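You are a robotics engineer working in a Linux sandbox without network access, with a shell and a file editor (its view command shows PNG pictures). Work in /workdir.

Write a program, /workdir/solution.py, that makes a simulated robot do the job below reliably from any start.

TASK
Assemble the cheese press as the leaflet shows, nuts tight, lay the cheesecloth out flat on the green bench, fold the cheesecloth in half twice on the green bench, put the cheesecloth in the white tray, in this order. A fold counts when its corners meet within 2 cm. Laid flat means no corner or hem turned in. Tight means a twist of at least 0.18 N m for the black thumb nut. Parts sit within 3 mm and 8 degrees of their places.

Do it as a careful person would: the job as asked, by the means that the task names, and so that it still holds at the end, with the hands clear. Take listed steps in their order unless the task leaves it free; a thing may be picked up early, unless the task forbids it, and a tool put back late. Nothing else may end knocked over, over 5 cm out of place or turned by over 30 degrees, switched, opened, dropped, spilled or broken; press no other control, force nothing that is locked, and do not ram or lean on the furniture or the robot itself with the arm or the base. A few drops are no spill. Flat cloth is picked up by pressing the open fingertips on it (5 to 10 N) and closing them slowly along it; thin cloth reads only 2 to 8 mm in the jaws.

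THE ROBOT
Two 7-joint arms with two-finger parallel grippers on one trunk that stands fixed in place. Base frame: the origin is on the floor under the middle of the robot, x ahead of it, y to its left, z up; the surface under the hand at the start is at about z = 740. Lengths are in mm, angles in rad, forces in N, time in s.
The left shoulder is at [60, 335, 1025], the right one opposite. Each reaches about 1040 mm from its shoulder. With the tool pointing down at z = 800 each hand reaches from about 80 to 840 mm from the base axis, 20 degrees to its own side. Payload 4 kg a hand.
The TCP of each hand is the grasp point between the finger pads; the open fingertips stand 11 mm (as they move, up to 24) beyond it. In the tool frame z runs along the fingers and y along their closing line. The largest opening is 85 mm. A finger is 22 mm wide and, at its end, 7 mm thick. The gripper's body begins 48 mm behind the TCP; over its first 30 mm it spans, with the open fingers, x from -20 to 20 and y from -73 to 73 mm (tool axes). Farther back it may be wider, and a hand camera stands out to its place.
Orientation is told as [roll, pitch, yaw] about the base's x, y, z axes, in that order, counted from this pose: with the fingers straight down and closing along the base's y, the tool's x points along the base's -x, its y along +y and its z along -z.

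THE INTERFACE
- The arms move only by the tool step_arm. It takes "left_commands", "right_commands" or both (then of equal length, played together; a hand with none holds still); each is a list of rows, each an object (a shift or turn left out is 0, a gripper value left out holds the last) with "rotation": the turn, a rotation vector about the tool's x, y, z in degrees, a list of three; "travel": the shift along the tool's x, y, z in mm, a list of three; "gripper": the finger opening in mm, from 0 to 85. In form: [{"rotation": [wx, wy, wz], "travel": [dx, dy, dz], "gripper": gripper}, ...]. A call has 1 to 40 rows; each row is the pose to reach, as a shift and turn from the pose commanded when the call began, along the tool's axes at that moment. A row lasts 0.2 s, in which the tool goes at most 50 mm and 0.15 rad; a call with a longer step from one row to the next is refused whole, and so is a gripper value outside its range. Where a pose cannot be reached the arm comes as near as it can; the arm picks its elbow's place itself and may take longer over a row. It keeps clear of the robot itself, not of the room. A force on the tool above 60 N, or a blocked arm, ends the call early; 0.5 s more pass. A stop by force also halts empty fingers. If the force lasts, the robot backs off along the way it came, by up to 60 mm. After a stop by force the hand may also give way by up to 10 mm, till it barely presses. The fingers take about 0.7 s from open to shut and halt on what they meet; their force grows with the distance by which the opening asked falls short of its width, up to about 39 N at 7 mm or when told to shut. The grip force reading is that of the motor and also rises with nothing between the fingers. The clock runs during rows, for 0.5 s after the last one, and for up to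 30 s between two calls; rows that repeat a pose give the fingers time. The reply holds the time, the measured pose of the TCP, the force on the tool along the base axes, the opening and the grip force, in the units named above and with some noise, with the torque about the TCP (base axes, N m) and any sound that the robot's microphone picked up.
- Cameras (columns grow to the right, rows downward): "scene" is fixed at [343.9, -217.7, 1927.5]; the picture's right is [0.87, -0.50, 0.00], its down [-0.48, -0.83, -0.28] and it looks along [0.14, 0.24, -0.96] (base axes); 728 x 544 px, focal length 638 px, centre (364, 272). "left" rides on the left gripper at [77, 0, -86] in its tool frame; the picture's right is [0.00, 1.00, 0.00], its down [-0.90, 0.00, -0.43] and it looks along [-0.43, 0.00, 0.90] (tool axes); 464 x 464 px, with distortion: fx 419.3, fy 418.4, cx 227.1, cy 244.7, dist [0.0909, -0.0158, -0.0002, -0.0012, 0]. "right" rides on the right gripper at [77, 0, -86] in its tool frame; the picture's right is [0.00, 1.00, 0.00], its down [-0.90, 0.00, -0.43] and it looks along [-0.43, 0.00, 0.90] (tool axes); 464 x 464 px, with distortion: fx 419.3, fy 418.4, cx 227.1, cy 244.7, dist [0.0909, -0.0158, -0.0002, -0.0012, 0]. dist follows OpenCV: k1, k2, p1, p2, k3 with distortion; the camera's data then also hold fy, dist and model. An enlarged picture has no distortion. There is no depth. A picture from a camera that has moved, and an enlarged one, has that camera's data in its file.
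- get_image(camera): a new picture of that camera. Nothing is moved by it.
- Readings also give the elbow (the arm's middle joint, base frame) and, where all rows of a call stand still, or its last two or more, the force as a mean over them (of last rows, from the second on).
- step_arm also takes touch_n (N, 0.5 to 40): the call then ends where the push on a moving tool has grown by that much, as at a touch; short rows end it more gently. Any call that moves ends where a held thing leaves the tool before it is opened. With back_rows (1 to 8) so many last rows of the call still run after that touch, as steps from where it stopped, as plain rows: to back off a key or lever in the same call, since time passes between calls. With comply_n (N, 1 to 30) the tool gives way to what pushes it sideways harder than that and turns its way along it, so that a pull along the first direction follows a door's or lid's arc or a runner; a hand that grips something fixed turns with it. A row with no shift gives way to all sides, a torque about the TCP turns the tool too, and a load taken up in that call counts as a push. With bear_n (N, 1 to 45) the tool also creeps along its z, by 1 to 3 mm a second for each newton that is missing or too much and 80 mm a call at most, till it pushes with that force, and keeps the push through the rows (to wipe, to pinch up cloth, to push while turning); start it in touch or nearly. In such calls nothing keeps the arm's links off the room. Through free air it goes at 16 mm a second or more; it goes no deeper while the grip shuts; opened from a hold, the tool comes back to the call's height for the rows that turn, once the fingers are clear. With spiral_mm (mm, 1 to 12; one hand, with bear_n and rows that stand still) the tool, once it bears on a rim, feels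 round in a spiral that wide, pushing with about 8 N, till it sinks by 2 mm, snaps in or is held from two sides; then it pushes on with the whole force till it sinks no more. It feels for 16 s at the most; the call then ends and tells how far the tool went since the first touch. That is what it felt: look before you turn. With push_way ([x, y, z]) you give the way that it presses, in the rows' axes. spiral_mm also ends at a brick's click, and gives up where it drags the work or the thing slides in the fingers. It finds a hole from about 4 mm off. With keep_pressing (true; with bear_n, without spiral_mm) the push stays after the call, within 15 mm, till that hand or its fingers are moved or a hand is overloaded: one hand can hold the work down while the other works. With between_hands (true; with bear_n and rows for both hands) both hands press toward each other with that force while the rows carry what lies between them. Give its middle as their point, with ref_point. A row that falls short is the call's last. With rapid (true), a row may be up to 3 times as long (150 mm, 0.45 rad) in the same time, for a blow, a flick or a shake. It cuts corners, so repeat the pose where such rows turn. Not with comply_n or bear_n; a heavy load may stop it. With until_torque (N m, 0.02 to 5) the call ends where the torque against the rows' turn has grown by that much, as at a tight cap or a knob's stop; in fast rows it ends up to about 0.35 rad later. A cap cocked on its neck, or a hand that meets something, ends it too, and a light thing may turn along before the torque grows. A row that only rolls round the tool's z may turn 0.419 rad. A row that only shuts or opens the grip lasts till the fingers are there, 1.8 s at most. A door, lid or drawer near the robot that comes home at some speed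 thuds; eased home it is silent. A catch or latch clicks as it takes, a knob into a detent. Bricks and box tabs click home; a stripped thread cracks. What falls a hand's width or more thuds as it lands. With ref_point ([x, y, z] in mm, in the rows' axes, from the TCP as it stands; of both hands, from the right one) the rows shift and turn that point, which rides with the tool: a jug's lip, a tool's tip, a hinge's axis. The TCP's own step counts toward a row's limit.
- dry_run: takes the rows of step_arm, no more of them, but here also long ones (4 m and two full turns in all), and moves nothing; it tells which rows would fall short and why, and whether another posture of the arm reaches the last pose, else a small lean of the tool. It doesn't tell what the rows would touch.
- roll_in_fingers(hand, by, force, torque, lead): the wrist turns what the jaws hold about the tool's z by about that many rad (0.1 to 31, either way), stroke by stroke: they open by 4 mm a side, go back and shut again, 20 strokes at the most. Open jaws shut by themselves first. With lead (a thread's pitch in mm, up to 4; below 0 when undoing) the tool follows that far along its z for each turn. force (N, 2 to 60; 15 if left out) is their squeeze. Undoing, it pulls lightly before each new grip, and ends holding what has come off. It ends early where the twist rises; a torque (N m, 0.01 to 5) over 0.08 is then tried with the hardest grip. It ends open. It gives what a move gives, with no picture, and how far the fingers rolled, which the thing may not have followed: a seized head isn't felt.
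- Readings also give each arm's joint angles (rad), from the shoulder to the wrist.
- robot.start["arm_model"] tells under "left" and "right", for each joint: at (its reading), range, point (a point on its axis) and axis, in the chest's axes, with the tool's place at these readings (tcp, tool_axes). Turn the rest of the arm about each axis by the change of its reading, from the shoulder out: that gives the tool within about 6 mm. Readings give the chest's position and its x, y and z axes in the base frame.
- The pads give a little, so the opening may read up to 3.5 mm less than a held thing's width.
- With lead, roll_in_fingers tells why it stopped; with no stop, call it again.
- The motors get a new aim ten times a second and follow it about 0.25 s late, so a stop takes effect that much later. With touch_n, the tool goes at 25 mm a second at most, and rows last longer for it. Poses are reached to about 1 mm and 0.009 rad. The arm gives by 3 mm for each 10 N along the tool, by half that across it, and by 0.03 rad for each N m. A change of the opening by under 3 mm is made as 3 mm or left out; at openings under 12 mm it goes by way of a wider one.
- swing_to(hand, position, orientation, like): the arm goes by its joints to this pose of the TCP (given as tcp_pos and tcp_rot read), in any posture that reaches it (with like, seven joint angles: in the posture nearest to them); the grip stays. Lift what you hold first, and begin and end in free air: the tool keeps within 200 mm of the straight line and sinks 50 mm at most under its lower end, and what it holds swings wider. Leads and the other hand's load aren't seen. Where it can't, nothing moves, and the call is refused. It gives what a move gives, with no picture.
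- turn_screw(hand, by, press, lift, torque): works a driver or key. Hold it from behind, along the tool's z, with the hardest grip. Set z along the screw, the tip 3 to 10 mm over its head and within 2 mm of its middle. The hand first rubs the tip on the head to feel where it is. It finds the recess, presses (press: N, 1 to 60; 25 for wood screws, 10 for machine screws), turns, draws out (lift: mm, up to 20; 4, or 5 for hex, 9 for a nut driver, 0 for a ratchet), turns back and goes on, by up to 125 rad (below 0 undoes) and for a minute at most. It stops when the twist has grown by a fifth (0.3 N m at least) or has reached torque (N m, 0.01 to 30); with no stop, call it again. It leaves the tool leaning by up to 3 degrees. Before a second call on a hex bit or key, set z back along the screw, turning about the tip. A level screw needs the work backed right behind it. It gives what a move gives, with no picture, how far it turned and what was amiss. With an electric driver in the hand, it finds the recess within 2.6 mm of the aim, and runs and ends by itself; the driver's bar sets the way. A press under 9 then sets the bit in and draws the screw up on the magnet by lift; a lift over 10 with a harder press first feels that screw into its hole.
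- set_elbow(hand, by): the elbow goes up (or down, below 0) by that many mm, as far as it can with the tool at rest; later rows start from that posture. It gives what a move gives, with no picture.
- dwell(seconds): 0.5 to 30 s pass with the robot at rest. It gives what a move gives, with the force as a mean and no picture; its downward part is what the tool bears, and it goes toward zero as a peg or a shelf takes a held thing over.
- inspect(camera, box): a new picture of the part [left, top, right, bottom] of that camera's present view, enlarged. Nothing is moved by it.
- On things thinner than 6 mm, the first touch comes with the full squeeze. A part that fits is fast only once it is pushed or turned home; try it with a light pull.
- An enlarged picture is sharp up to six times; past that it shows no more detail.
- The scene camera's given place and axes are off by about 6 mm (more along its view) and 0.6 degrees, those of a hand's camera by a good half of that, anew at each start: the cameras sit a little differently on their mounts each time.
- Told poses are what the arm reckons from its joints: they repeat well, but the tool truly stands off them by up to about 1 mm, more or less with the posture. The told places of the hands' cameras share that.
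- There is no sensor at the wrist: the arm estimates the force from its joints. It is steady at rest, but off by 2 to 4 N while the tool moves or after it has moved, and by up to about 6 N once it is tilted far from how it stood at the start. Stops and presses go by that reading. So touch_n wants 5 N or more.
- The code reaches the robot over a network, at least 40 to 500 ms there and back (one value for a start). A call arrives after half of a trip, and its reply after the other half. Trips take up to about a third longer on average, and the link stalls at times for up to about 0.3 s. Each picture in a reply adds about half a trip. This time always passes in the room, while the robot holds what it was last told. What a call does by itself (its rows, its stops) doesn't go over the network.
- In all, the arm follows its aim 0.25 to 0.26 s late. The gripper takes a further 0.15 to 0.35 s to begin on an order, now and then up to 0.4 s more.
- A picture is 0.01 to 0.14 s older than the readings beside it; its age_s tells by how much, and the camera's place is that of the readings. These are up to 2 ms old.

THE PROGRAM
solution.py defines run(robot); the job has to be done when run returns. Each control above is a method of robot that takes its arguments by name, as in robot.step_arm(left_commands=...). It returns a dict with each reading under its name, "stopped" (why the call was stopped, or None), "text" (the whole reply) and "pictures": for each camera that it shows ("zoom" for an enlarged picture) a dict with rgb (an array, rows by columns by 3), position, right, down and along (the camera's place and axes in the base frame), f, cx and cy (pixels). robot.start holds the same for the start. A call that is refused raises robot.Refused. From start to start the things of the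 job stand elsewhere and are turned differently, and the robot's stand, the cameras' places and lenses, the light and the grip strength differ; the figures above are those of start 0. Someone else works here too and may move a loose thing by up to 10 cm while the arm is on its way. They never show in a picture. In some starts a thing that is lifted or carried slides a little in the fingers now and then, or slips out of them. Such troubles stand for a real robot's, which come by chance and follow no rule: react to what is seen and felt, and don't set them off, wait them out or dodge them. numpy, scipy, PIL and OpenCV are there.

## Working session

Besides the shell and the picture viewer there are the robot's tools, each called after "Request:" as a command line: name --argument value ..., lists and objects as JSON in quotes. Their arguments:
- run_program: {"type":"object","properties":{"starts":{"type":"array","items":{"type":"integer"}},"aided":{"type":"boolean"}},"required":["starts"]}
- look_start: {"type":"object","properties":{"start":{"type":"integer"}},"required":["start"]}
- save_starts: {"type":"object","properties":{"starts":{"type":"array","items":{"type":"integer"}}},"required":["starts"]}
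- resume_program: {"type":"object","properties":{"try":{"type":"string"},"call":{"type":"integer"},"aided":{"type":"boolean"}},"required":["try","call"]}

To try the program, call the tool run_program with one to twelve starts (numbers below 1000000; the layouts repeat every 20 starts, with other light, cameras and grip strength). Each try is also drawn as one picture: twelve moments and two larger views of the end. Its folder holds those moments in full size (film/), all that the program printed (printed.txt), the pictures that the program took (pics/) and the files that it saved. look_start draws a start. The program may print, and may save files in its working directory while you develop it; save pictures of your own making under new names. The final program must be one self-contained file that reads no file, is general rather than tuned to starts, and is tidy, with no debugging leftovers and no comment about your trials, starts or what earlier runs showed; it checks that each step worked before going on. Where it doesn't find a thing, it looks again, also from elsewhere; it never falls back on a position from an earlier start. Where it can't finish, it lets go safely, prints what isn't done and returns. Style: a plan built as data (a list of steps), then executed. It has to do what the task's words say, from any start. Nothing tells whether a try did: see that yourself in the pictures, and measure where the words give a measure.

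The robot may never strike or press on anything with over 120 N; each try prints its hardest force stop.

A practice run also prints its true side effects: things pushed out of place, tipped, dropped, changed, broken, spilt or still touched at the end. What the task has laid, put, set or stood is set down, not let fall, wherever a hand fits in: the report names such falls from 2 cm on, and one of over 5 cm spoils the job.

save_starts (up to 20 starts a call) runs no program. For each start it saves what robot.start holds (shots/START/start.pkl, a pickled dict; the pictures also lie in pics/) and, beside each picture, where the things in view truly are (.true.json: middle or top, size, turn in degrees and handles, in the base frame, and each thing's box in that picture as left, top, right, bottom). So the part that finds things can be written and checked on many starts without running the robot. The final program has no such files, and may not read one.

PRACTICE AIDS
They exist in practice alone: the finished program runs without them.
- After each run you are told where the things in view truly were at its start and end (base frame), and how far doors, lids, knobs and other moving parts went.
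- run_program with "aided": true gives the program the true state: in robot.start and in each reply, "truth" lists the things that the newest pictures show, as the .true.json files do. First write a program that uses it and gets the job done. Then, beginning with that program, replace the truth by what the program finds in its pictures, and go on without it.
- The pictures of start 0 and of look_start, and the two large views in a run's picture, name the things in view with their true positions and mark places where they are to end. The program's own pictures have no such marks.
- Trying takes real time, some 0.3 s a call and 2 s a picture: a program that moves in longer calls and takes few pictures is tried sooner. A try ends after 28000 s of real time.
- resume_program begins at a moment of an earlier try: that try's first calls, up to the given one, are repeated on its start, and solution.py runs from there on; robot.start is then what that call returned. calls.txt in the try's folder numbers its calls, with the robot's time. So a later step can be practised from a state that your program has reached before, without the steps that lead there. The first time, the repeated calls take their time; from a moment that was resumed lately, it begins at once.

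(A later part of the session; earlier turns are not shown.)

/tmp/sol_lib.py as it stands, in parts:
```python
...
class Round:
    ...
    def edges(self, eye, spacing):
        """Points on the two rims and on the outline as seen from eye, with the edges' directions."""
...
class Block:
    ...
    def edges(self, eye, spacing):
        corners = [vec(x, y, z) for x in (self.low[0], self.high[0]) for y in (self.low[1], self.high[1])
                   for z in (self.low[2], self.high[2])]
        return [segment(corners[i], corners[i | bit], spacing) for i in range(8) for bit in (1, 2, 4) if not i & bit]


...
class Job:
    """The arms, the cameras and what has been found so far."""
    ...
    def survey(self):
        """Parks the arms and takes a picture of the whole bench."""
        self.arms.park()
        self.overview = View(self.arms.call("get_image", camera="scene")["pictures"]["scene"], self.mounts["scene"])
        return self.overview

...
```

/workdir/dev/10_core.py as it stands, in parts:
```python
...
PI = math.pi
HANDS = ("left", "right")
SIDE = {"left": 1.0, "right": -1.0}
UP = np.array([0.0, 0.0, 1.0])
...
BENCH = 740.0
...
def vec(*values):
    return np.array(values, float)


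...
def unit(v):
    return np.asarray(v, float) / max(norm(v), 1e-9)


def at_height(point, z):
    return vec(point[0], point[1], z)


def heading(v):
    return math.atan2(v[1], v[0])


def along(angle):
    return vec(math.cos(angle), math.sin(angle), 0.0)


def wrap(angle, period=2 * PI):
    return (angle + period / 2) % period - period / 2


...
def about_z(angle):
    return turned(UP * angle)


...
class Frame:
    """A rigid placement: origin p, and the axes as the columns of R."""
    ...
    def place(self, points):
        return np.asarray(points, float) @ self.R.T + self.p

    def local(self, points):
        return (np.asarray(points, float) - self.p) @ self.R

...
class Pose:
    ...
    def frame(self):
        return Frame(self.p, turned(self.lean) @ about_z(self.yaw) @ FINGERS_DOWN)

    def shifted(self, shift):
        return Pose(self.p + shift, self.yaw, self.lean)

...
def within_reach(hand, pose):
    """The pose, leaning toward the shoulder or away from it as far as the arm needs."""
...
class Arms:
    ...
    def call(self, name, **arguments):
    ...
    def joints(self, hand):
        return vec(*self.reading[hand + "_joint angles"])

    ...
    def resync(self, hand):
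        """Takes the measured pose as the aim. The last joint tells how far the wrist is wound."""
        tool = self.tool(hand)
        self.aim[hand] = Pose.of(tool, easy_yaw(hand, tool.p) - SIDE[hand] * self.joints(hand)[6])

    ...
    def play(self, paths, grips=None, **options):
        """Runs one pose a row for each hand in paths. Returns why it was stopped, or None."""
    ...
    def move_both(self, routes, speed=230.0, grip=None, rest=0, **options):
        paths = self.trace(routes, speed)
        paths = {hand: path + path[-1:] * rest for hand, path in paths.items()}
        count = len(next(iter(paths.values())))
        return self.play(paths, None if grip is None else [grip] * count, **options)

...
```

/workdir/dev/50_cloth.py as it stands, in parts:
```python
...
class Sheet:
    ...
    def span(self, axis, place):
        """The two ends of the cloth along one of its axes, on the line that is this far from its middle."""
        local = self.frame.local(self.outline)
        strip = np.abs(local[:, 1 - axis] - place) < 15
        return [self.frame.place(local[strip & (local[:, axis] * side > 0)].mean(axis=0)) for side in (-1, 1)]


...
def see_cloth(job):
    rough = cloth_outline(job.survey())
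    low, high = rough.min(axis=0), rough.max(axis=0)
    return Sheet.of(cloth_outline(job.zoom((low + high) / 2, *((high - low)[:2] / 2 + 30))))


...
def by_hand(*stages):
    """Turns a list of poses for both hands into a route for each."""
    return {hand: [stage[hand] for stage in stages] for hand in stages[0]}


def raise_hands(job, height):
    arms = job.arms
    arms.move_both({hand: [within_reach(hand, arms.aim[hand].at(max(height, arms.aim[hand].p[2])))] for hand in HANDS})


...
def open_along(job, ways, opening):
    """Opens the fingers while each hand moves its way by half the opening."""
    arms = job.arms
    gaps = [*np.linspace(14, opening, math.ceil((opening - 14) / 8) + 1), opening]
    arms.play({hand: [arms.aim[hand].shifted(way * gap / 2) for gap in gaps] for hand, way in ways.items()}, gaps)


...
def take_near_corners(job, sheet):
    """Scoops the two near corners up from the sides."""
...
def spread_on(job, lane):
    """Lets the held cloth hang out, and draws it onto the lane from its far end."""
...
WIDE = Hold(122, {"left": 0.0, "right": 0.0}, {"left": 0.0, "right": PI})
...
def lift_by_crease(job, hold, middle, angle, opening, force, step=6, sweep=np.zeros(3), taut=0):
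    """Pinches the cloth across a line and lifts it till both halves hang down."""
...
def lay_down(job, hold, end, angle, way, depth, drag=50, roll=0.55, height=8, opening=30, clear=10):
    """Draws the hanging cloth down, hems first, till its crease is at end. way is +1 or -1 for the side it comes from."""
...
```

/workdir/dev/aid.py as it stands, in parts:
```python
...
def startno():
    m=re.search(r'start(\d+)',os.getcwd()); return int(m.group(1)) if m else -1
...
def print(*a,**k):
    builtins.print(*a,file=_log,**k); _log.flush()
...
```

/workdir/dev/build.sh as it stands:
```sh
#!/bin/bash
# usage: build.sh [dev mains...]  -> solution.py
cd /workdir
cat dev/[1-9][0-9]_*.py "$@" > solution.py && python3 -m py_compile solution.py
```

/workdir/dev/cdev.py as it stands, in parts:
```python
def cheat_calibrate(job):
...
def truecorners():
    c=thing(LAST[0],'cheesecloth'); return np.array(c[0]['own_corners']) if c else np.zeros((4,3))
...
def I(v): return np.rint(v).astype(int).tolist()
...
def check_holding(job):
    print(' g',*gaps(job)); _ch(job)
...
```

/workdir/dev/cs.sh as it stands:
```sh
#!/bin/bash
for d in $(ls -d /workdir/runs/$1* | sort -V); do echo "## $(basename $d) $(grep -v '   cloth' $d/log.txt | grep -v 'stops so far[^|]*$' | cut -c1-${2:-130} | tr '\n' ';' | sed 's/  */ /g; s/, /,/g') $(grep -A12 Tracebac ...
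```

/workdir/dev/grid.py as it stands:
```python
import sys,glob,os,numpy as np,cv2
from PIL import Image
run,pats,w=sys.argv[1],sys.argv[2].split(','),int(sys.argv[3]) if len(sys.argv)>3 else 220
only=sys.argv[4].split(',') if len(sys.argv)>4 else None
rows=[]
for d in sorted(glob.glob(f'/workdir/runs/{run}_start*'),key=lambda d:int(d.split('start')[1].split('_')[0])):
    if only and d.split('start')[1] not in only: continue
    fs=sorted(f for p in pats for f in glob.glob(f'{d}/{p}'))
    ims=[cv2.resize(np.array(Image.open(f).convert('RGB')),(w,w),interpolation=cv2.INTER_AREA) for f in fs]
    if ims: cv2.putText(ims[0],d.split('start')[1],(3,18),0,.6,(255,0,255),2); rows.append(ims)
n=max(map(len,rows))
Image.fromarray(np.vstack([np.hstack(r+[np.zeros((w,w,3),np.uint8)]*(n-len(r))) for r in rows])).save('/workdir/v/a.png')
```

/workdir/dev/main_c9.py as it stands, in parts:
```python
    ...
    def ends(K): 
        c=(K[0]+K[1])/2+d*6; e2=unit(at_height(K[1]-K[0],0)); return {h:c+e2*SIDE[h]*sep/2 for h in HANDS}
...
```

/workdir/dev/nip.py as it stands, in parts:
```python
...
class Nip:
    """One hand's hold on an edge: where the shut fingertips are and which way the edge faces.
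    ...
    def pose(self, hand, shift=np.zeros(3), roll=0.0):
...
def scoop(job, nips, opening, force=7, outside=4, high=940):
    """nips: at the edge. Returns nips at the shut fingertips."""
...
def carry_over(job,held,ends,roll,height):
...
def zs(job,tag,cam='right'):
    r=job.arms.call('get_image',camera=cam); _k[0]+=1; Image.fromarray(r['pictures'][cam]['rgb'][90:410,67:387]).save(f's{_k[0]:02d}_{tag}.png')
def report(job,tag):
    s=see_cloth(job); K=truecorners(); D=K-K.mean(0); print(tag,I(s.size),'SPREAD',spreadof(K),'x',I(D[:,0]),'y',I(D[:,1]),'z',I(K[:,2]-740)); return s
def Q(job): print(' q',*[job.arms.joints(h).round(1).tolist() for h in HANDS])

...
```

Request:
run_program --starts '[35,55,75,95,115,135,155]' --aided true

```text
start 35: the program ran to its end; ended at 56 s after 24 calls; force stops 0; side effects: cheesecloth is still touched; picture: runs/031_start35/film.png
truly, at the start (base frame, mm): cheese press base middle [602.0, 333.0, 810.0], turned 13.0 degrees; cheese hoop middle [368.0, 473.0, 775.0], turned 126.0 degrees; wooden follower middle [390.0, 350.0, 784.0], turned -90.0 degrees; press bar middle [280.0, 410.0, 766.0], turned -90.0 degrees; black thumb nut middle [455.0, 239.0, 753.0], turned 79.0 degrees; black thumb nut middle [401.0, 242.0, 757.0], turned 103.0 degrees; cheesecloth middle [404.0, 48.0, 749.0], its own corners [[528.0, -50.0, 741.0], [552.0, 120.0, 741.0], [261.0, 140.0, 741.0], [279.0, -79.0, 741.0]], 58% lying open; green bench top [613.0, -70.0, 740.0], turned -90.0 degrees; cloth tray top [527.0, -281.0, 744.0], turned -94.0 degrees; white tray middle [527.0, -281.0, 755.0], turned -94.0 degrees; press parts board middle [350.0, 375.0, 748.0], turned -90.0 degrees; cheese press leaflet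 middle [881.0, 36.0, 873.0], turned -95.0 degrees
truly, at the end (base frame, mm): cheese press base middle [602.0, 333.0, 810.0], turned 13.0 degrees; cheese hoop middle [368.0, 473.0, 775.0], turned 126.0 degrees; wooden follower middle [390.0, 350.0, 784.0], turned -90.0 degrees; press bar middle [280.0, 410.0, 766.0], turned -90.0 degrees; black thumb nut middle [455.0, 239.0, 753.0], turned 78.0 degrees; black thumb nut middle [401.0, 242.0, 757.0], turned 103.0 degrees; cheesecloth middle [401.0, 506.0, 841.0], its own corners [[417.0, 300.0, 750.0], [469.0, 600.0, 723.0], [404.0, 620.0, 1000.0], [319.0, 520.0, 744.0]], 37% lying open; green bench top [613.0, -70.0, 740.0], turned -90.0 degrees; cloth tray top [527.0, -281.0, 744.0], turned -94.0 degrees; brown shorts middle [611.0, -532.0, 772.0], its own corners (two of the hem, then the upper outer ends) [[568.0, -493.0, 741.0], [588.0, -600.0, 741.0], [616.0, -611.0, 763.0], [525.0, -500.0, 741.0]], the middle of its top edge [624.0, -612.0, 791.0], 21% lying open; press parts board middle [350.0, 375.0, 748.0], turned -90.0 degrees

start 55: the program ran to its end; ended at 64 s after 24 calls; force stops 0; side effects: cheesecloth is still touched; picture: runs/031_start55/film.png
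truly, at the start (base frame, mm): cheese press base middle [602.0, 333.0, 810.0], turned 13.0 degrees; cheese hoop middle [368.0, 473.0, 775.0], turned 126.0 degrees; wooden follower middle [390.0, 350.0, 784.0], turned -90.0 degrees; press bar middle [280.0, 410.0, 766.0], turned -90.0 degrees; black thumb nut middle [455.0, 240.0, 753.0], turned 79.0 degrees; black thumb nut middle [401.0, 242.0, 757.0], turned 103.0 degrees; cheesecloth middle [404.0, 48.0, 749.0], its own corners [[528.0, -50.0, 741.0], [552.0, 120.0, 741.0], [261.0, 140.0, 741.0], [279.0, -79.0, 741.0]], 58% lying open; green bench top [613.0, -70.0, 740.0], turned -90.0 degrees; cloth tray top [527.0, -281.0, 744.0], turned -94.0 degrees; white tray middle [527.0, -281.0, 755.0], turned -94.0 degrees; press parts board middle [350.0, 375.0, 748.0], turned -90.0 degrees
truly, at the end (base frame, mm): cheese press base middle [602.0, 333.0, 810.0], turned 13.0 degrees; cheese hoop middle [368.0, 473.0, 775.0], turned 126.0 degrees; wooden follower middle [390.0, 350.0, 784.0], turned -90.0 degrees; press bar middle [280.0, 410.0, 766.0], turned -90.0 degrees; black thumb nut middle [457.0, 246.0, 753.0], turned 75.0 degrees; black thumb nut middle [401.0, 242.0, 757.0], turned 103.0 degrees; cheesecloth middle [386.0, 482.0, 840.0], its own corners [[387.0, 267.0, 756.0], [433.0, 472.0, 750.0], [404.0, 623.0, 995.0], [293.0, 543.0, 748.0]], 39% lying open; green bench top [613.0, -70.0, 740.0], turned -90.0 degrees; cloth tray top [527.0, -281.0, 744.0], turned -94.0 degrees; brown shorts middle [611.0, -532.0, 772.0], its own corners (two of the hem, then the upper outer ends) [[568.0, -493.0, 741.0], [588.0, -599.0, 741.0], [616.0, -611.0, 763.0], [525.0, -500.0, 741.0]], the middle of its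 top edge [625.0, -612.0, 791.0], 21% lying open; press parts board middle [350.0, 375.0, 748.0], turned -90.0 degrees

start 75: the program ran to its end; ended at 55 s after 24 calls; force stops 0; side effects: cheesecloth is still touched; picture: runs/031_start75/film.png
truly, at the start (base frame, mm): cheese press base middle [602.0, 333.0, 810.0], turned 13.0 degrees; cheese hoop middle [368.0, 473.0, 775.0], turned 126.0 degrees; wooden follower middle [390.0, 350.0, 784.0], turned -90.0 degrees; press bar middle [280.0, 410.0, 766.0], turned -90.0 degrees; black thumb nut middle [455.0, 239.0, 753.0], turned 79.0 degrees; black thumb nut middle [401.0, 242.0, 757.0], turned 103.0 degrees; cheesecloth middle [404.0, 48.0, 749.0], its own corners [[528.0, -50.0, 741.0], [552.0, 120.0, 741.0], [261.0, 140.0, 741.0], [279.0, -79.0, 741.0]], 58% lying open; green bench top [613.0, -70.0, 740.0], turned -90.0 degrees; cloth tray top [527.0, -281.0, 744.0], turned -94.0 degrees; press parts board middle [350.0, 375.0, 748.0], turned -90.0 degrees; white tray middle [527.0, -281.0, 755.0], turned -94.0 degrees
truly, at the end (base frame, mm): cheese press base middle [602.0, 333.0, 810.0], turned 13.0 degrees; cheese hoop middle [368.0, 473.0, 775.0], turned 126.0 degrees; wooden follower middle [390.0, 350.0, 784.0], turned -90.0 degrees; press bar middle [280.0, 410.0, 766.0], turned -90.0 degrees; black thumb nut middle [455.0, 239.0, 753.0], turned 79.0 degrees; black thumb nut middle [401.0, 242.0, 757.0], turned 103.0 degrees; cheesecloth middle [396.0, 508.0, 844.0], its own corners [[397.0, 300.0, 759.0], [472.0, 594.0, 724.0], [397.0, 618.0, 997.0], [316.0, 541.0, 748.0]], 37% lying open; green bench top [613.0, -70.0, 740.0], turned -90.0 degrees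; cloth tray top [527.0, -281.0, 744.0], turned -94.0 degrees; brown shorts middle [611.0, -532.0, 772.0], its own corners (two of the hem, then the upper outer ends) [[568.0, -493.0, 741.0], [588.0, -600.0, 741.0], [616.0, -611.0, 763.0], [525.0, -500.0, 741.0]], the middle of its top edge [624.0, -612.0, 791.0], 21% lying open; press parts board middle [350.0, 375.0, 748.0], turned -90.0 degrees

start 95: the program ran to its end; ended at 65 s after 24 calls; force stops 0; side effects: cheesecloth is still touched; picture: runs/031_start95/film.png
truly, at the start (base frame, mm): cheese press base middle [602.0, 333.0, 810.0], turned 13.0 degrees; cheese hoop middle [368.0, 473.0, 775.0], turned 126.0 degrees; wooden follower middle [390.0, 350.0, 784.0], turned -90.0 degrees; press bar middle [280.0, 410.0, 766.0], turned -90.0 degrees; black thumb nut middle [455.0, 240.0, 753.0], turned 79.0 degrees; black thumb nut middle [401.0, 242.0, 757.0], turned 103.0 degrees; cheesecloth middle [404.0, 48.0, 749.0], its own corners [[528.0, -50.0, 741.0], [552.0, 120.0, 741.0], [261.0, 140.0, 741.0], [279.0, -79.0, 741.0]], 58% lying open; green bench top [613.0, -70.0, 740.0], turned -90.0 degrees; cloth tray top [527.0, -281.0, 744.0], turned -94.0 degrees; press parts board middle [350.0, 375.0, 748.0], turned -90.0 degrees; white tray middle [527.0, -281.0, 755.0], turned -94.0 degrees
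truly, at the end (base frame, mm): cheese press base middle [602.0, 333.0, 810.0], turned 13.0 degrees; cheese hoop middle [368.0, 473.0, 775.0], turned 126.0 degrees; wooden follower middle [390.0, 350.0, 784.0], turned -90.0 degrees; press bar middle [280.0, 410.0, 766.0], turned -90.0 degrees; black thumb nut middle [455.0, 240.0, 753.0], turned 79.0 degrees; black thumb nut middle [401.0, 242.0, 757.0], turned 103.0 degrees; cheesecloth middle [411.0, 540.0, 831.0], its own corners [[454.0, 355.0, 748.0], [490.0, 639.0, 730.0], [397.0, 618.0, 993.0], [319.0, 535.0, 744.0]], 31% lying open; green bench top [613.0, -70.0, 740.0], turned -90.0 degrees; cloth tray top [527.0, -281.0, 744.0], turned -94.0 degrees; brown shorts middle [611.0, -532.0, 772.0], its own corners (two of the hem, then the upper outer ends) [[568.0, -493.0, 741.0], [588.0, -599.0, 741.0], [616.0, -611.0, 763.0], [525.0, -500.0, 741.0]], the middle of its top edge [625.0, -612.0, 791.0], 21% lying open; press parts board middle [350.0, 375.0, 748.0], turned -90.0 degrees

start 115: the program ran to its end; ended at 69 s after 42 calls; force stops 0; side effects: none; picture: runs/031_start115/film.png
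truly, at the start (base frame, mm): cheese press base middle [602.0, 333.0, 810.0], turned 13.0 degrees; cheese hoop middle [368.0, 473.0, 775.0], turned 126.0 degrees; wooden follower middle [390.0, 350.0, 784.0], turned -90.0 degrees; press bar middle [280.0, 410.0, 766.0], turned -90.0 degrees; black thumb nut middle [455.0, 240.0, 753.0], turned 79.0 degrees; black thumb nut middle [401.0, 242.0, 757.0], turned 103.0 degrees; cheesecloth middle [404.0, 48.0, 749.0], its own corners [[528.0, -50.0, 741.0], [552.0, 120.0, 741.0], [261.0, 140.0, 741.0], [279.0, -79.0, 741.0]], 58% lying open; green bench top [613.0, -70.0, 740.0], turned -90.0 degrees; cloth tray top [527.0, -281.0, 744.0], turned -94.0 degrees; press parts board middle [350.0, 375.0, 748.0], turned -90.0 degrees; white tray middle [527.0, -281.0, 755.0], turned -94.0 degrees
truly, at the end (base frame, mm): cheese press base middle [602.0, 333.0, 810.0], turned 13.0 degrees; cheese hoop middle [368.0, 473.0, 775.0], turned 126.0 degrees; wooden follower middle [390.0, 350.0, 784.0], turned -90.0 degrees; press bar middle [280.0, 410.0, 766.0], turned -90.0 degrees; black thumb nut middle [455.0, 240.0, 753.0], turned 79.0 degrees; black thumb nut middle [401.0, 242.0, 757.0], turned 103.0 degrees; cheesecloth middle [480.0, -83.0, 744.0], its own corners [[616.0, -176.0, 742.0], [624.0, -133.0, 744.0], [321.0, -77.0, 757.0], [315.0, -103.0, 741.0]], 44% lying open; green bench top [613.0, -70.0, 740.0], turned -90.0 degrees; cloth tray top [525.0, -289.0, 744.0], turned -95.0 degrees; white tray middle [525.0, -289.0, 755.0], turned -95.0 degrees; cheese press leaflet middle [881.0, 37.0, 873.0], turned -95.0 degrees

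start 135: the program ran to its end; ended at 77 s after 41 calls; force stops 0; side effects: none; picture: runs/031_start135/film.png
truly, at the start (base frame, mm): cheese press base middle [602.0, 333.0, 810.0], turned 13.0 degrees; cheese hoop middle [368.0, 473.0, 775.0], turned 126.0 degrees; wooden follower middle [390.0, 350.0, 784.0], turned -90.0 degrees; press bar middle [280.0, 410.0, 766.0], turned -90.0 degrees; black thumb nut middle [455.0, 239.0, 753.0], turned 79.0 degrees; black thumb nut middle [401.0, 242.0, 757.0], turned 103.0 degrees; cheesecloth middle [404.0, 48.0, 749.0], its own corners [[528.0, -50.0, 741.0], [552.0, 120.0, 741.0], [261.0, 140.0, 741.0], [279.0, -79.0, 741.0]], 58% lying open; green bench top [613.0, -70.0, 740.0], turned -90.0 degrees; cloth tray top [527.0, -281.0, 744.0], turned -94.0 degrees; press parts board middle [350.0, 375.0, 748.0], turned -90.0 degrees; white tray middle [527.0, -281.0, 755.0], turned -94.0 degrees
truly, at the end (base frame, mm): cheese press base middle [602.0, 333.0, 810.0], turned 13.0 degrees; cheese hoop middle [368.0, 473.0, 775.0], turned 126.0 degrees; wooden follower middle [390.0, 350.0, 784.0], turned -90.0 degrees; press bar middle [280.0, 410.0, 766.0], turned -90.0 degrees; black thumb nut middle [455.0, 239.0, 753.0], turned 79.0 degrees; black thumb nut middle [401.0, 242.0, 757.0], turned 103.0 degrees; cheesecloth middle [472.0, -80.0, 743.0], its own corners [[629.0, -160.0, 741.0], [625.0, -153.0, 758.0], [325.0, -74.0, 744.0], [327.0, -125.0, 741.0]], 48% lying open; green bench top [613.0, -70.0, 740.0], turned -90.0 degrees; cloth tray top [526.0, -289.0, 744.0], turned -94.0 degrees; brown shorts middle [611.0, -532.0, 772.0], its own corners (two of the hem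, then the upper outer ends) [[568.0, -493.0, 741.0], [588.0, -600.0, 741.0], [616.0, -611.0, 763.0], [525.0, -500.0, 741.0]], the middle of its top edge [624.0, -612.0, 791.0], 21% lying open; press parts board middle [350.0, 375.0, 748.0], turned -90.0 degrees; white tray middle [526.0, -289.0, 755.0], turned -94.0 degrees

start 155: the program ran to its end; ended at 66 s after 32 calls; force stops 0; side effects: none; picture: runs/031_start155/film.png
truly, at the start (base frame, mm): cheese press base middle [602.0, 333.0, 810.0], turned 13.0 degrees; cheese hoop middle [368.0, 473.0, 775.0], turned 126.0 degrees; wooden follower middle [390.0, 350.0, 784.0], turned -90.0 degrees; press bar middle [280.0, 410.0, 766.0], turned -90.0 degrees; black thumb nut middle [455.0, 239.0, 753.0], turned 79.0 degrees; black thumb nut middle [401.0, 242.0, 757.0], turned 103.0 degrees; cheesecloth middle [404.0, 48.0, 749.0], its own corners [[528.0, -50.0, 741.0], [552.0, 120.0, 741.0], [261.0, 140.0, 741.0], [279.0, -79.0, 741.0]], 58% lying open; green bench top [613.0, -70.0, 740.0], turned -90.0 degrees; cloth tray top [527.0, -281.0, 744.0], turned -94.0 degrees; press parts board middle [350.0, 375.0, 748.0], turned -90.0 degrees; white tray middle [527.0, -281.0, 755.0], turned -94.0 degrees
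truly, at the end (base frame, mm): cheese press base middle [602.0, 333.0, 810.0], turned 13.0 degrees; cheese hoop middle [368.0, 473.0, 775.0], turned 126.0 degrees; wooden follower middle [390.0, 350.0, 784.0], turned -90.0 degrees; press bar middle [280.0, 410.0, 766.0], turned -90.0 degrees; black thumb nut middle [455.0, 239.0, 753.0], turned 79.0 degrees; black thumb nut middle [401.0, 242.0, 757.0], turned 103.0 degrees; cheesecloth middle [477.0, 98.0, 746.0], its own corners [[616.0, 164.0, 741.0], [640.0, 121.0, 741.0], [327.0, 123.0, 742.0], [322.0, 176.0, 753.0]], 52% lying open; green bench top [613.0, -70.0, 740.0], turned -90.0 degrees; cloth tray top [527.0, -281.0, 744.0], turned -94.0 degrees; brown shorts middle [611.0, -532.0, 772.0], its own corners (two of the hem, then the upper outer ends) [[568.0, -493.0, 741.0], [588.0, -600.0, 741.0], [616.0, -611.0, 763.0], [525.0, -500.0, 741.0]], the middle of its top edge [624.0, -612.0, 791.0], 21% lying open; press parts board middle [350.0, 375.0, 748.0], turned -90.0 degrees
```

```bash
cd /workdir; dev/cs.sh 031 100; python3 dev/grid.py 031 's0[3-9]*,s1*' 230
```

```text
## 031_start35 V d 44 0 0; g 3.2 2.0; g 2.0 2.0;flat [162,-156,157,152,-159,152,-142,-154]; q [-0.4,0.4,0.5,1.5,-0.2,1.3,0.2] [-0.5,0.4,0.3,1.5,-0.1,1.3,0.1]; g 2.0 0.0;TROUBLE the right hand does not hold the cloth; 
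## 031_start55 V d 36 0 1; g 2.0 2.0; g 2.0 2.0;flat [161,-157,155,150,-160,141,-147,-153]; q [-0.4,0.4,0.5,1.5,-0.2,1.3,0.2] [-0.5,0.4,0.3,1.5,-0.1,1.3,0.1]; g 2.4 0.0;TROUBLE the right hand does not hold the cloth; 
## 031_start75 V d 56 0 1; g 3.6 2.0; g 1.6 2.0;flat [162,-155,155,152,-161,142,-141,-150]; q [-1.1,0.4,-0.5,1.5,0.2,1.3,-0.2] [-0.2,0.4,0.7,1.5,-0.3,1.3,0.3]; g 2.4 0.0;TROUBLE the right hand does not hold the cloth; 
## 031_start95 V d 44 0 1; g 1.6 1.9; g 1.6 1.9;flat [161,-155,155,153,-161,141,-140,-148]; q [-1.2,0.5,-0.7,1.5,0.3,1.3,-0.3] [-0.5,0.3,0.3,1.5,-0.1,1.3,0.1]; g 1.9 0.0;TROUBLE the right hand does not hold the cloth; 
## 031_start115 V s 44 15 1; g 1.9 1.9; g 1.9 1.9;flat [162,-155,156,153,-160,145,-142,-148]; q [-1.4,0.6,-1.2,1.5,0.6,1.4,-0.5] [-0.2,0.4,0.7,1.5,-0.3,1.3,0.3]; g 2.4 1.9; g 2.4 1.9;wiped [7,39,1] [7,5,19]; #39 step_arm: left hand out of reach,approached as far as the arm can: row 4 (row 4: the arm woul; q [0.46,0.69,-0.94,1.42,0.56,1.31,-1.36] [0.5,0.74,0.29,1.03,-0.19,1.4,-0.32];TROUBLE the cloth was not found; #41 step_arm: left hand out of reach,approached as far as the arm can: row 1 (row 1: the arm woul; q [0.46,0.69,-0.94,1.41,0.56,1.32,-1.35] [0.5,0.74,0.29,1.01,-0.19,1.42,-0.33]; 
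## 031_start135 V s 44 45 1; g 2.0 2.0; g 2.0 2.0;flat [162,-156,157,152,-160,143,-139,-132]; q [-0.4,0.4,0.4,1.5,-0.1,1.3,0.1] [-0.2,0.4,0.7,1.5,-0.2,1.3,0.2]; g 2.0 3.2; g 2.0 2.0;wiped [-1,8,18] [-4,43,6];F1 [312,144] miss [-4,7,17] [-2,51,3]; 
## 031_start155 V S 44 15 0; g 2.3 3.1; g 2.3 2.1;flat [163,-154,157,152,-159,147,-144,-149]; q [-1.4,0.6,-1.2,1.5,0.6,1.4,-0.5] [-0.6,0.4,0.2,1.5,-0.1,1.3,0.1]; g 2.1 3.1;F1 [273,171] miss [24,-43,0] [5,-53,-11]; 
```

View /workdir/v/a.png

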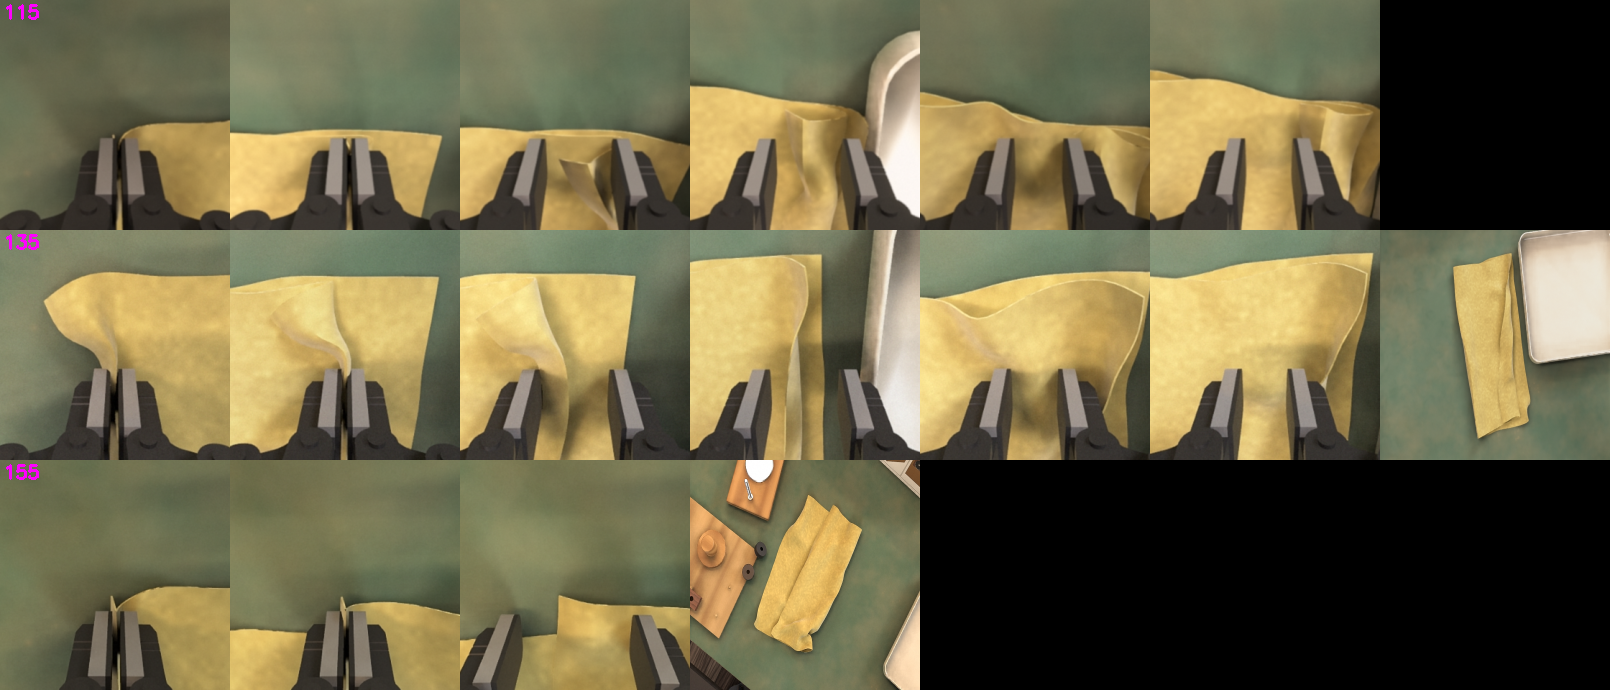

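```bash
cd /workdir; cat >> dev/nip.py <<'E'

def elbows_out(job):
    g=job.arms
    for h in HANDS:
        q=g.joints(h)
        if q[1]<0.1 or abs(q[2]+.8)>.35:
            r=g.reading
            g.call('swing_to',hand=h,position=r[h+'_tcp_pos'],orientation=r[h+'_tcp_rot'],like=[-1.25,.5,-.8,1.5,.35,1.3,-.3]); g.resync(h)
def release(job,ends,opening=56):
    arms=job.arms; ways={h:-along(n.out) for h,n in ends.items()}
    open_along(job,ways,opening)
    arms.move_both({h:[within_reach(h,arms.aim[h].shifted(UP*32))] for h in HANDS},speed=100)
def pat(job,edges):
    """edges: nips at the edge, out = the way they were carried from."""
    arms=job.arms
    def st(s,z): return {h:n.pose(h,-along(n.out)*s+UP*(z+11*abs(math.sin(n.splay)))) for h,n in edges.items()}
    arms.move_both(by_hand(st(-40,40)),grip=0,rest=3)
    arms.move_both(by_hand(st(-40,12),st(-14,11),st(-6,7)),speed=70)
    arms.play({h:[arms.aim[h]]*4 for h in HANDS},bear_n=5)
    arms.move_both({h:[within_reach(h,arms.aim[h].shifted(UP*36))] for h in HANDS},speed=100)
def moved(nips,s,lat=0): 
    apart=unit(nips['left'].point-nips['right'].point)
    return {h:Nip(n.point+along(n.out)*s-apart*SIDE[h]*lat,n.out,n.camera,n.splay) for h,n in nips.items()}
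def axes(s): return [at_height(c,BENCH) for c in s.corners],s.frame.R[:,0],s.frame.R[:,1]
E
cat > dev/main_c16.py <<'E'
def run(robot):
    job=Job(robot); g=job.arms; n=startno(); v=(n//20-1)%7
    f1,tr=[('F','E1'),('F','E3'),('F','E3top'),('F','E1'),('H','E1'),('H','E3'),('H','E3top')][v]; op=44
    print('V',f1,tr)
    tray=cheat_calibrate(job)
    try:
        s=see_cloth(job); elbows_out(job)
        lane=Frame(vec(490,35,BENCH))
        take_near_corners(job,s); spread_on(job,lane)
        s=see_cloth(job); K=truecorners(); print('flat',I(s.frame.local(K)[2:,:2].ravel())); elbows_out(job); Q(job)
        C,X,Y=axes(s); o=s.frame.yaw
        if f1=='F':
            held=scoop(job,{'left':Nip(C[1]-Y*16,o,-1),'right':Nip(C[0]+Y*16,o,1)},op,high=900)
            to={'left':Nip(C[2]-Y*12,o,-1),'right':Nip(C[3]+Y*14,o,1)}
            carry_over(job,held,moved(to,34),0,8); release(job,to); zs(job,'a'); pat(job,to); pat(job,moved(to,0,32))
        else:
            l,r=(np.mean(s.span(0,y),axis=0) for y in(122,-122)); a=(heading(l-r)+o+PI/2)/2; WIDE.half=128
            lift_by_crease(job,WIDE,at_height((l+r)/2,BENCH+2),a,48,8,taut=2)
            lay_down(job,WIDE,lane.place(vec(20,0,0)),PI/2,1,24,clear=14)
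        s=see_cloth(job); K=truecorners(); print('F1',I(s.size),'miss',I(K[0]-K[3]),I(K[1]-K[2])); elbows_out(job)
        C,X,Y=axes(s); o=s.frame.yaw-PI/2
        held=scoop(job,{'left':Nip(C[0]-X*20,o,1,.2),'right':Nip(C[3]+X*16,o,1,-.28)},op,8,5,high=900); zs(job,'b','right')
        to={'left':Nip(C[1]-X*20,o,1,.2),'right':Nip(C[2]+X*16,o,1,-.28)}
        carry_over(job,held,moved(to,34),0,13); release(job,to); zs(job,'c'); pat(job,to); zs(job,'c')
        s=report(job,'F2'); elbows_out(job)
        C,X,Y=axes(s); ty=wrap(tray.yaw,PI/2)+PI/2; t=along(ty)
        if tr=='E1':
            o=s.frame.yaw-PI/2
            held=scoop(job,{'left':Nip(C[3]+X*20,o,1,-.28),'right':Nip(C[0]-X*20,o,1,.2)},44,8,3,high=900); zs(job,'t')
        else:
            o=s.frame.yaw+PI/2
            held=scoop(job,{'left':Nip(C[2]+X*18,o,-1,-.2),'right':Nip(C[1]-X*20,o,-1,.28)},48 if tr=='E3' else 40,8,5 if tr=='E3' else -4,high=900); zs(job,'t','left')
        mid=(held['left'].point+held['right'].point)/2
        def st(m,turn,z): return {h:Nip(at_height(m,z)+about_z(turn)@(n.point-mid),o+turn,n.camera,n.splay).pose(h) for h,n in held.items()}
        turn=wrap(ty-o,PI)
        if tr=='E1':
            g.move_both(by_hand(st(mid-Y*10,0,755),st(tray.p+t*215,turn,755),st(tray.p+t*135,turn,785),st(tray.p+t*0,turn,785),st(tray.p-t*50,turn,755)),speed=80); check_holding(job)
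            open_along(job,dict.fromkeys(HANDS,-t),36)
        else:
            g.move_both(by_hand(st(mid-Y*5,0,770),st(mid-Y*60,0,925)),speed=110); check_holding(job)
            g.move_both(by_hand(st(tray.p-t*95,turn,925)),speed=130,rest=2); check_holding(job); zs(job,'t','left')
            g.move_both(by_hand(st(tray.p-t*95,turn,875),st(tray.p+t*0,turn,785),st(tray.p+t*45,turn,754)),speed=100,rest=1)
            open_along(job,dict.fromkeys(HANDS,t),40)
        raise_hands(job,850)
        report(job,'TRAY')
    except Trouble as t:
        print('TROUBLE',t); g.move_both({h:[g.aim[h]]*3 for h in HANDS},grip=40); job.survey()
E
dev/build.sh dev/aid.py dev/cdev.py dev/nip.py dev/main_c16.py
```

```text
(no output)
```

Request:
run_program --starts '[35,55,75,95,115,135,155]' --aided true

```text
start 35: the program ran to its end; ended at 158 s after 72 calls; force stops 0; side effects: none; picture: runs/032_start35/film.png
truly, at the start (base frame, mm): cheese press base middle [602.0, 333.0, 810.0], turned 13.0 degrees; cheese hoop middle [368.0, 473.0, 775.0], turned 126.0 degrees; wooden follower middle [390.0, 350.0, 784.0], turned -90.0 degrees; press bar middle [280.0, 410.0, 766.0], turned -90.0 degrees; black thumb nut middle [455.0, 239.0, 753.0], turned 79.0 degrees; black thumb nut middle [401.0, 242.0, 757.0], turned 103.0 degrees; cheesecloth middle [404.0, 48.0, 749.0], its own corners [[528.0, -50.0, 741.0], [552.0, 120.0, 741.0], [261.0, 140.0, 741.0], [279.0, -79.0, 741.0]], 58% lying open; green bench top [613.0, -70.0, 740.0], turned -90.0 degrees; cloth tray top [527.0, -281.0, 744.0], turned -94.0 degrees; white tray middle [527.0, -281.0, 755.0], turned -94.0 degrees; press parts board middle [350.0, 375.0, 748.0], turned -90.0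 degrees; cheese press leaflet middle [881.0, 36.0, 873.0], turned -95.0 degrees
truly, at the end (base frame, mm): cheese press base middle [602.0, 333.0, 810.0], turned 13.0 degrees; cheese hoop middle [368.0, 473.0, 775.0], turned 126.0 degrees; wooden follower middle [390.0, 350.0, 784.0], turned -90.0 degrees; press bar middle [280.0, 410.0, 766.0], turned -90.0 degrees; black thumb nut middle [455.0, 239.0, 753.0], turned 79.0 degrees; black thumb nut middle [401.0, 242.0, 757.0], turned 103.0 degrees; cheesecloth middle [529.0, -287.0, 758.0], its own corners [[462.0, -209.0, 784.0], [471.0, -208.0, 772.0], [470.0, -210.0, 741.0], [444.0, -248.0, 775.0]], 25% lying open; green bench top [613.0, -70.0, 740.0], turned -90.0 degrees; cloth tray top [510.0, -361.0, 744.0], turned -100.0 degrees; brown shorts middle [605.0, -566.0, 772.0], its own corners (two of the hem, then the upper outer ends) [[560.0, -539.0, 741.0], [590.0, -614.0, 741.0], [630.0, -639.0, 752.0], [512.0, -548.0, 741.0]], the middle of its top edge [630.0, -646.0, 784.0], 20% lying open; press parts board middle [350.0, 375.0, 748.0], turned -90.0 degrees; white tray middle [510.0, -361.0, 755.0], turned -100.0 degrees

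start 55: the program ran to its end; ended at 168 s after 68 calls; force stops 0; side effects: none; picture: runs/032_start55/film.png
truly, at the start (base frame, mm): cheese press base middle [602.0, 333.0, 810.0], turned 13.0 degrees; cheese hoop middle [368.0, 473.0, 775.0], turned 126.0 degrees; wooden follower middle [390.0, 350.0, 784.0], turned -90.0 degrees; press bar middle [280.0, 410.0, 766.0], turned -90.0 degrees; black thumb nut middle [455.0, 240.0, 753.0], turned 79.0 degrees; black thumb nut middle [401.0, 242.0, 757.0], turned 103.0 degrees; cheesecloth middle [404.0, 48.0, 749.0], its own corners [[528.0, -50.0, 741.0], [552.0, 120.0, 741.0], [261.0, 140.0, 741.0], [279.0, -79.0, 741.0]], 58% lying open; green bench top [613.0, -70.0, 740.0], turned -90.0 degrees; cloth tray top [527.0, -281.0, 744.0], turned -94.0 degrees; white tray middle [527.0, -281.0, 755.0], turned -94.0 degrees; press parts board middle [350.0, 375.0, 748.0], turned -90.0 degrees
truly, at the end (base frame, mm): cheese press base middle [602.0, 333.0, 810.0], turned 13.0 degrees; cheese hoop middle [368.0, 473.0, 775.0], turned 126.0 degrees; wooden follower middle [390.0, 350.0, 784.0], turned -90.0 degrees; press bar middle [280.0, 410.0, 766.0], turned -90.0 degrees; black thumb nut middle [469.0, 235.0, 756.0], turned 40.0 degrees; black thumb nut middle [401.0, 242.0, 757.0], turned 103.0 degrees; cheesecloth middle [426.0, 137.0, 745.0], its own corners [[337.0, 201.0, 756.0], [335.0, 167.0, 743.0], [333.0, 174.0, 741.0], [330.0, 174.0, 758.0]], 27% lying open; green bench top [613.0, -70.0, 740.0], turned -90.0 degrees; cloth tray top [527.0, -281.0, 744.0], turned -94.0 degrees; brown shorts middle [611.0, -532.0, 772.0], its own corners (two of the hem, then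 the upper outer ends) [[568.0, -493.0, 741.0], [588.0, -599.0, 741.0], [616.0, -611.0, 763.0], [525.0, -500.0, 741.0]], the middle of its top edge [625.0, -612.0, 791.0], 21% lying open; press parts board middle [350.0, 375.0, 748.0], turned -90.0 degrees

start 75: the program ran to its end; ended at 150 s after 75 calls; force stops 0; side effects: none; picture: runs/032_start75/film.png
truly, at the start (base frame, mm): cheese press base middle [602.0, 333.0, 810.0], turned 13.0 degrees; cheese hoop middle [368.0, 473.0, 775.0], turned 126.0 degrees; wooden follower middle [390.0, 350.0, 784.0], turned -90.0 degrees; press bar middle [280.0, 410.0, 766.0], turned -90.0 degrees; black thumb nut middle [455.0, 239.0, 753.0], turned 79.0 degrees; black thumb nut middle [401.0, 242.0, 757.0], turned 103.0 degrees; cheesecloth middle [404.0, 48.0, 749.0], its own corners [[528.0, -50.0, 741.0], [552.0, 120.0, 741.0], [261.0, 140.0, 741.0], [279.0, -79.0, 741.0]], 58% lying open; green bench top [613.0, -70.0, 740.0], turned -90.0 degrees; cloth tray top [527.0, -281.0, 744.0], turned -94.0 degrees; press parts board middle [350.0, 375.0, 748.0], turned -90.0 degrees; white tray middle [527.0, -281.0, 755.0], turned -94.0 degrees
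truly, at the end (base frame, mm): cheese press base middle [602.0, 333.0, 810.0], turned 13.0 degrees; cheese hoop middle [368.0, 473.0, 775.0], turned 126.0 degrees; wooden follower middle [390.0, 350.0, 784.0], turned -90.0 degrees; press bar middle [280.0, 410.0, 766.0], turned -90.0 degrees; black thumb nut middle [454.0, 241.0, 753.0], turned 78.0 degrees; black thumb nut middle [401.0, 242.0, 757.0], turned 103.0 degrees; cheesecloth middle [525.0, -297.0, 750.0], its own corners [[457.0, -206.0, 746.0], [463.0, -238.0, 746.0], [457.0, -235.0, 745.0], [470.0, -204.0, 772.0]], 28% lying open; green bench top [613.0, -70.0, 740.0], turned -90.0 degrees; cloth tray top [527.0, -281.0, 744.0], turned -94.0 degrees; brown shorts middle [611.0, -532.0, 772.0], its own corners (two of the hem, then the upper outer ends) [[568.0, -493.0, 741.0], [588.0, -600.0, 741.0], [616.0, -611.0, 763.0], [525.0, -500.0, 741.0]], the middle of its top edge [624.0, -612.0, 791.0], 21% lying open; press parts board middle [350.0, 375.0, 748.0], turned -90.0 degrees

start 95: the program ran to its end; ended at 180 s after 72 calls; force stops 0; side effects: none; picture: runs/032_start95/film.png
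truly, at the start (base frame, mm): cheese press base middle [602.0, 333.0, 810.0], turned 13.0 degrees; cheese hoop middle [368.0, 473.0, 775.0], turned 126.0 degrees; wooden follower middle [390.0, 350.0, 784.0], turned -90.0 degrees; press bar middle [280.0, 410.0, 766.0], turned -90.0 degrees; black thumb nut middle [455.0, 240.0, 753.0], turned 79.0 degrees; black thumb nut middle [401.0, 242.0, 757.0], turned 103.0 degrees; cheesecloth middle [404.0, 48.0, 749.0], its own corners [[528.0, -50.0, 741.0], [552.0, 120.0, 741.0], [261.0, 140.0, 741.0], [279.0, -79.0, 741.0]], 58% lying open; green bench top [613.0, -70.0, 740.0], turned -90.0 degrees; cloth tray top [527.0, -281.0, 744.0], turned -94.0 degrees; press parts board middle [350.0, 375.0, 748.0], turned -90.0 degrees; white tray middle [527.0, -281.0, 755.0], turned -94.0 degrees
truly, at the end (base frame, mm): cheese press base middle [602.0, 333.0, 810.0], turned 13.0 degrees; cheese hoop middle [368.0, 473.0, 775.0], turned 126.0 degrees; wooden follower middle [390.0, 350.0, 784.0], turned -90.0 degrees; press bar middle [280.0, 410.0, 766.0], turned -90.0 degrees; black thumb nut middle [455.0, 240.0, 753.0], turned 79.0 degrees; black thumb nut middle [401.0, 242.0, 757.0], turned 103.0 degrees; cheesecloth middle [526.0, -286.0, 749.0], its own corners [[469.0, -189.0, 754.0], [448.0, -212.0, 758.0], [447.0, -211.0, 745.0], [482.0, -219.0, 764.0]], 28% lying open; green bench top [613.0, -70.0, 740.0], turned -90.0 degrees; cloth tray top [527.0, -281.0, 744.0], turned -94.0 degrees; brown shorts middle [611.0, -532.0, 772.0], its own corners (two of the hem, then the upper outer ends) [[568.0, -493.0, 741.0], [588.0, -599.0, 741.0], [616.0, -611.0, 763.0], [525.0, -500.0, 741.0]], the middle of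 its top edge [625.0, -612.0, 791.0], 21% lying open; press parts board middle [350.0, 375.0, 748.0], turned -90.0 degrees

start 115: the program ran to its end; ended at 142 s after 64 calls; force stops 0; side effects: none; picture: runs/032_start115/film.png
truly, at the start (base frame, mm): cheese press base middle [602.0, 333.0, 810.0], turned 13.0 degrees; cheese hoop middle [368.0, 473.0, 775.0], turned 126.0 degrees; wooden follower middle [390.0, 350.0, 784.0], turned -90.0 degrees; press bar middle [280.0, 410.0, 766.0], turned -90.0 degrees; black thumb nut middle [455.0, 240.0, 753.0], turned 79.0 degrees; black thumb nut middle [401.0, 242.0, 757.0], turned 103.0 degrees; cheesecloth middle [404.0, 48.0, 749.0], its own corners [[528.0, -50.0, 741.0], [552.0, 120.0, 741.0], [261.0, 140.0, 741.0], [279.0, -79.0, 741.0]], 58% lying open; green bench top [613.0, -70.0, 740.0], turned -90.0 degrees; cloth tray top [527.0, -281.0, 744.0], turned -94.0 degrees; press parts board middle [350.0, 375.0, 748.0], turned -90.0 degrees; white tray middle [527.0, -281.0, 755.0], turned -94.0 degrees
truly, at the end (base frame, mm): cheese press base middle [602.0, 333.0, 810.0], turned 13.0 degrees; cheese hoop middle [368.0, 473.0, 775.0], turned 126.0 degrees; wooden follower middle [390.0, 350.0, 784.0], turned -90.0 degrees; press bar middle [280.0, 410.0, 766.0], turned -90.0 degrees; black thumb nut middle [456.0, 242.0, 753.0], turned 78.0 degrees; black thumb nut middle [403.0, 255.0, 757.0], turned 97.0 degrees; cheesecloth middle [538.0, -291.0, 759.0], its own corners [[452.0, -241.0, 755.0], [530.0, -184.0, 741.0], [522.0, -193.0, 741.0], [479.0, -233.0, 770.0]], 26% lying open; green bench top [613.0, -70.0, 740.0], turned -90.0 degrees; cloth tray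 top [545.0, -380.0, 744.0], turned -82.0 degrees; brown shorts middle [626.0, -576.0, 772.0], its own corners (two of the hem, then the upper outer ends) [[585.0, -548.0, 741.0], [598.0, -619.0, 741.0], [634.0, -647.0, 756.0], [539.0, -565.0, 741.0]], the middle of its top edge [643.0, -652.0, 784.0], 20% lying open; press parts board middle [350.0, 375.0, 748.0], turned -90.0 degrees; white tray middle [545.0, -380.0, 755.0], turned -82.0 degrees

start 135: the program ran to its end; ended at 160 s after 69 calls; force stops 0; side effects: none; picture: runs/032_start135/film.png
truly, at the start (base frame, mm): cheese press base middle [602.0, 333.0, 810.0], turned 13.0 degrees; cheese hoop middle [368.0, 473.0, 775.0], turned 126.0 degrees; wooden follower middle [390.0, 350.0, 784.0], turned -90.0 degrees; press bar middle [280.0, 410.0, 766.0], turned -90.0 degrees; black thumb nut middle [455.0, 239.0, 753.0], turned 79.0 degrees; black thumb nut middle [401.0, 242.0, 757.0], turned 103.0 degrees; cheesecloth middle [404.0, 48.0, 749.0], its own corners [[528.0, -50.0, 741.0], [552.0, 120.0, 741.0], [261.0, 140.0, 741.0], [279.0, -79.0, 741.0]], 58% lying open; green bench top [613.0, -70.0, 740.0], turned -90.0 degrees; cloth tray top [527.0, -281.0, 744.0], turned -94.0 degrees; press parts board middle [350.0, 375.0, 748.0], turned -90.0 degrees; white tray middle [527.0, -281.0, 755.0], turned -94.0 degrees
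truly, at the end (base frame, mm): cheese press base middle [602.0, 333.0, 810.0], turned 13.0 degrees; cheese hoop middle [368.0, 473.0, 775.0], turned 126.0 degrees; wooden follower middle [390.0, 350.0, 784.0], turned -90.0 degrees; press bar middle [280.0, 410.0, 766.0], turned -90.0 degrees; black thumb nut middle [455.0, 239.0, 753.0], turned 79.0 degrees; black thumb nut middle [401.0, 242.0, 757.0], turned 103.0 degrees; cheesecloth middle [531.0, -279.0, 753.0], its own corners [[465.0, -201.0, 756.0], [541.0, -322.0, 744.0], [462.0, -199.0, 745.0], [484.0, -194.0, 746.0]], 25% lying open; green bench top [613.0, -70.0, 740.0], turned -90.0 degrees; cloth tray top [527.0, -281.0, 744.0], turned -94.0 degrees; brown shorts middle [611.0, -532.0, 772.0], its own corners (two of the hem, then the upper outer ends) [[568.0, -493.0, 741.0], [588.0, -600.0, 741.0], [616.0, -611.0, 763.0], [525.0, -500.0, 741.0]], the middle of its top edge [624.0, -612.0, 791.0], 21% lying open; press parts board middle [350.0, 375.0, 748.0], turned -90.0 degrees

start 155: the program ran to its end; ended at 145 s after 67 calls; force stops 0; side effects: none; picture: runs/032_start155/film.png
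truly, at the start (base frame, mm): cheese press base middle [602.0, 333.0, 810.0], turned 13.0 degrees; cheese hoop middle [368.0, 473.0, 775.0], turned 126.0 degrees; wooden follower middle [390.0, 350.0, 784.0], turned -90.0 degrees; press bar middle [280.0, 410.0, 766.0], turned -90.0 degrees; black thumb nut middle [455.0, 239.0, 753.0], turned 79.0 degrees; black thumb nut middle [401.0, 242.0, 757.0], turned 103.0 degrees; cheesecloth middle [404.0, 48.0, 749.0], its own corners [[528.0, -50.0, 741.0], [552.0, 120.0, 741.0], [261.0, 140.0, 741.0], [279.0, -79.0, 741.0]], 58% lying open; green bench top [613.0, -70.0, 740.0], turned -90.0 degrees; cloth tray top [527.0, -281.0, 744.0], turned -94.0 degrees; press parts board middle [350.0, 375.0, 748.0], turned -90.0 degrees; white tray middle [527.0, -281.0, 755.0], turned -94.0 degrees
truly, at the end (base frame, mm): cheese press base middle [602.0, 333.0, 810.0], turned 13.0 degrees; cheese hoop middle [368.0, 473.0, 775.0], turned 126.0 degrees; wooden follower middle [390.0, 350.0, 784.0], turned -90.0 degrees; press bar middle [280.0, 410.0, 766.0], turned -90.0 degrees; black thumb nut middle [455.0, 239.0, 753.0], turned 79.0 degrees; black thumb nut middle [401.0, 242.0, 757.0], turned 103.0 degrees; cheesecloth middle [523.0, -311.0, 753.0], its own corners [[452.0, -203.0, 761.0], [425.0, -307.0, 746.0], [425.0, -298.0, 745.0], [539.0, -291.0, 747.0]], 29% lying open; green bench top [613.0, -70.0, 740.0], turned -90.0 degrees; cloth tray top [527.0, -281.0, 744.0], turned -94.0 degrees; brown shorts middle [611.0, -532.0, 772.0], its own corners (two of the hem, then the upper outer ends) [[568.0, -493.0, 741.0], [588.0, -600.0, 741.0], [616.0, -611.0, 763.0], [525.0, -500.0, 741.0]], the middle of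 its top edge [624.0, -612.0, 791.0], 21% lying open; press parts board middle [350.0, 375.0, 748.0], turned -90.0 degrees
```

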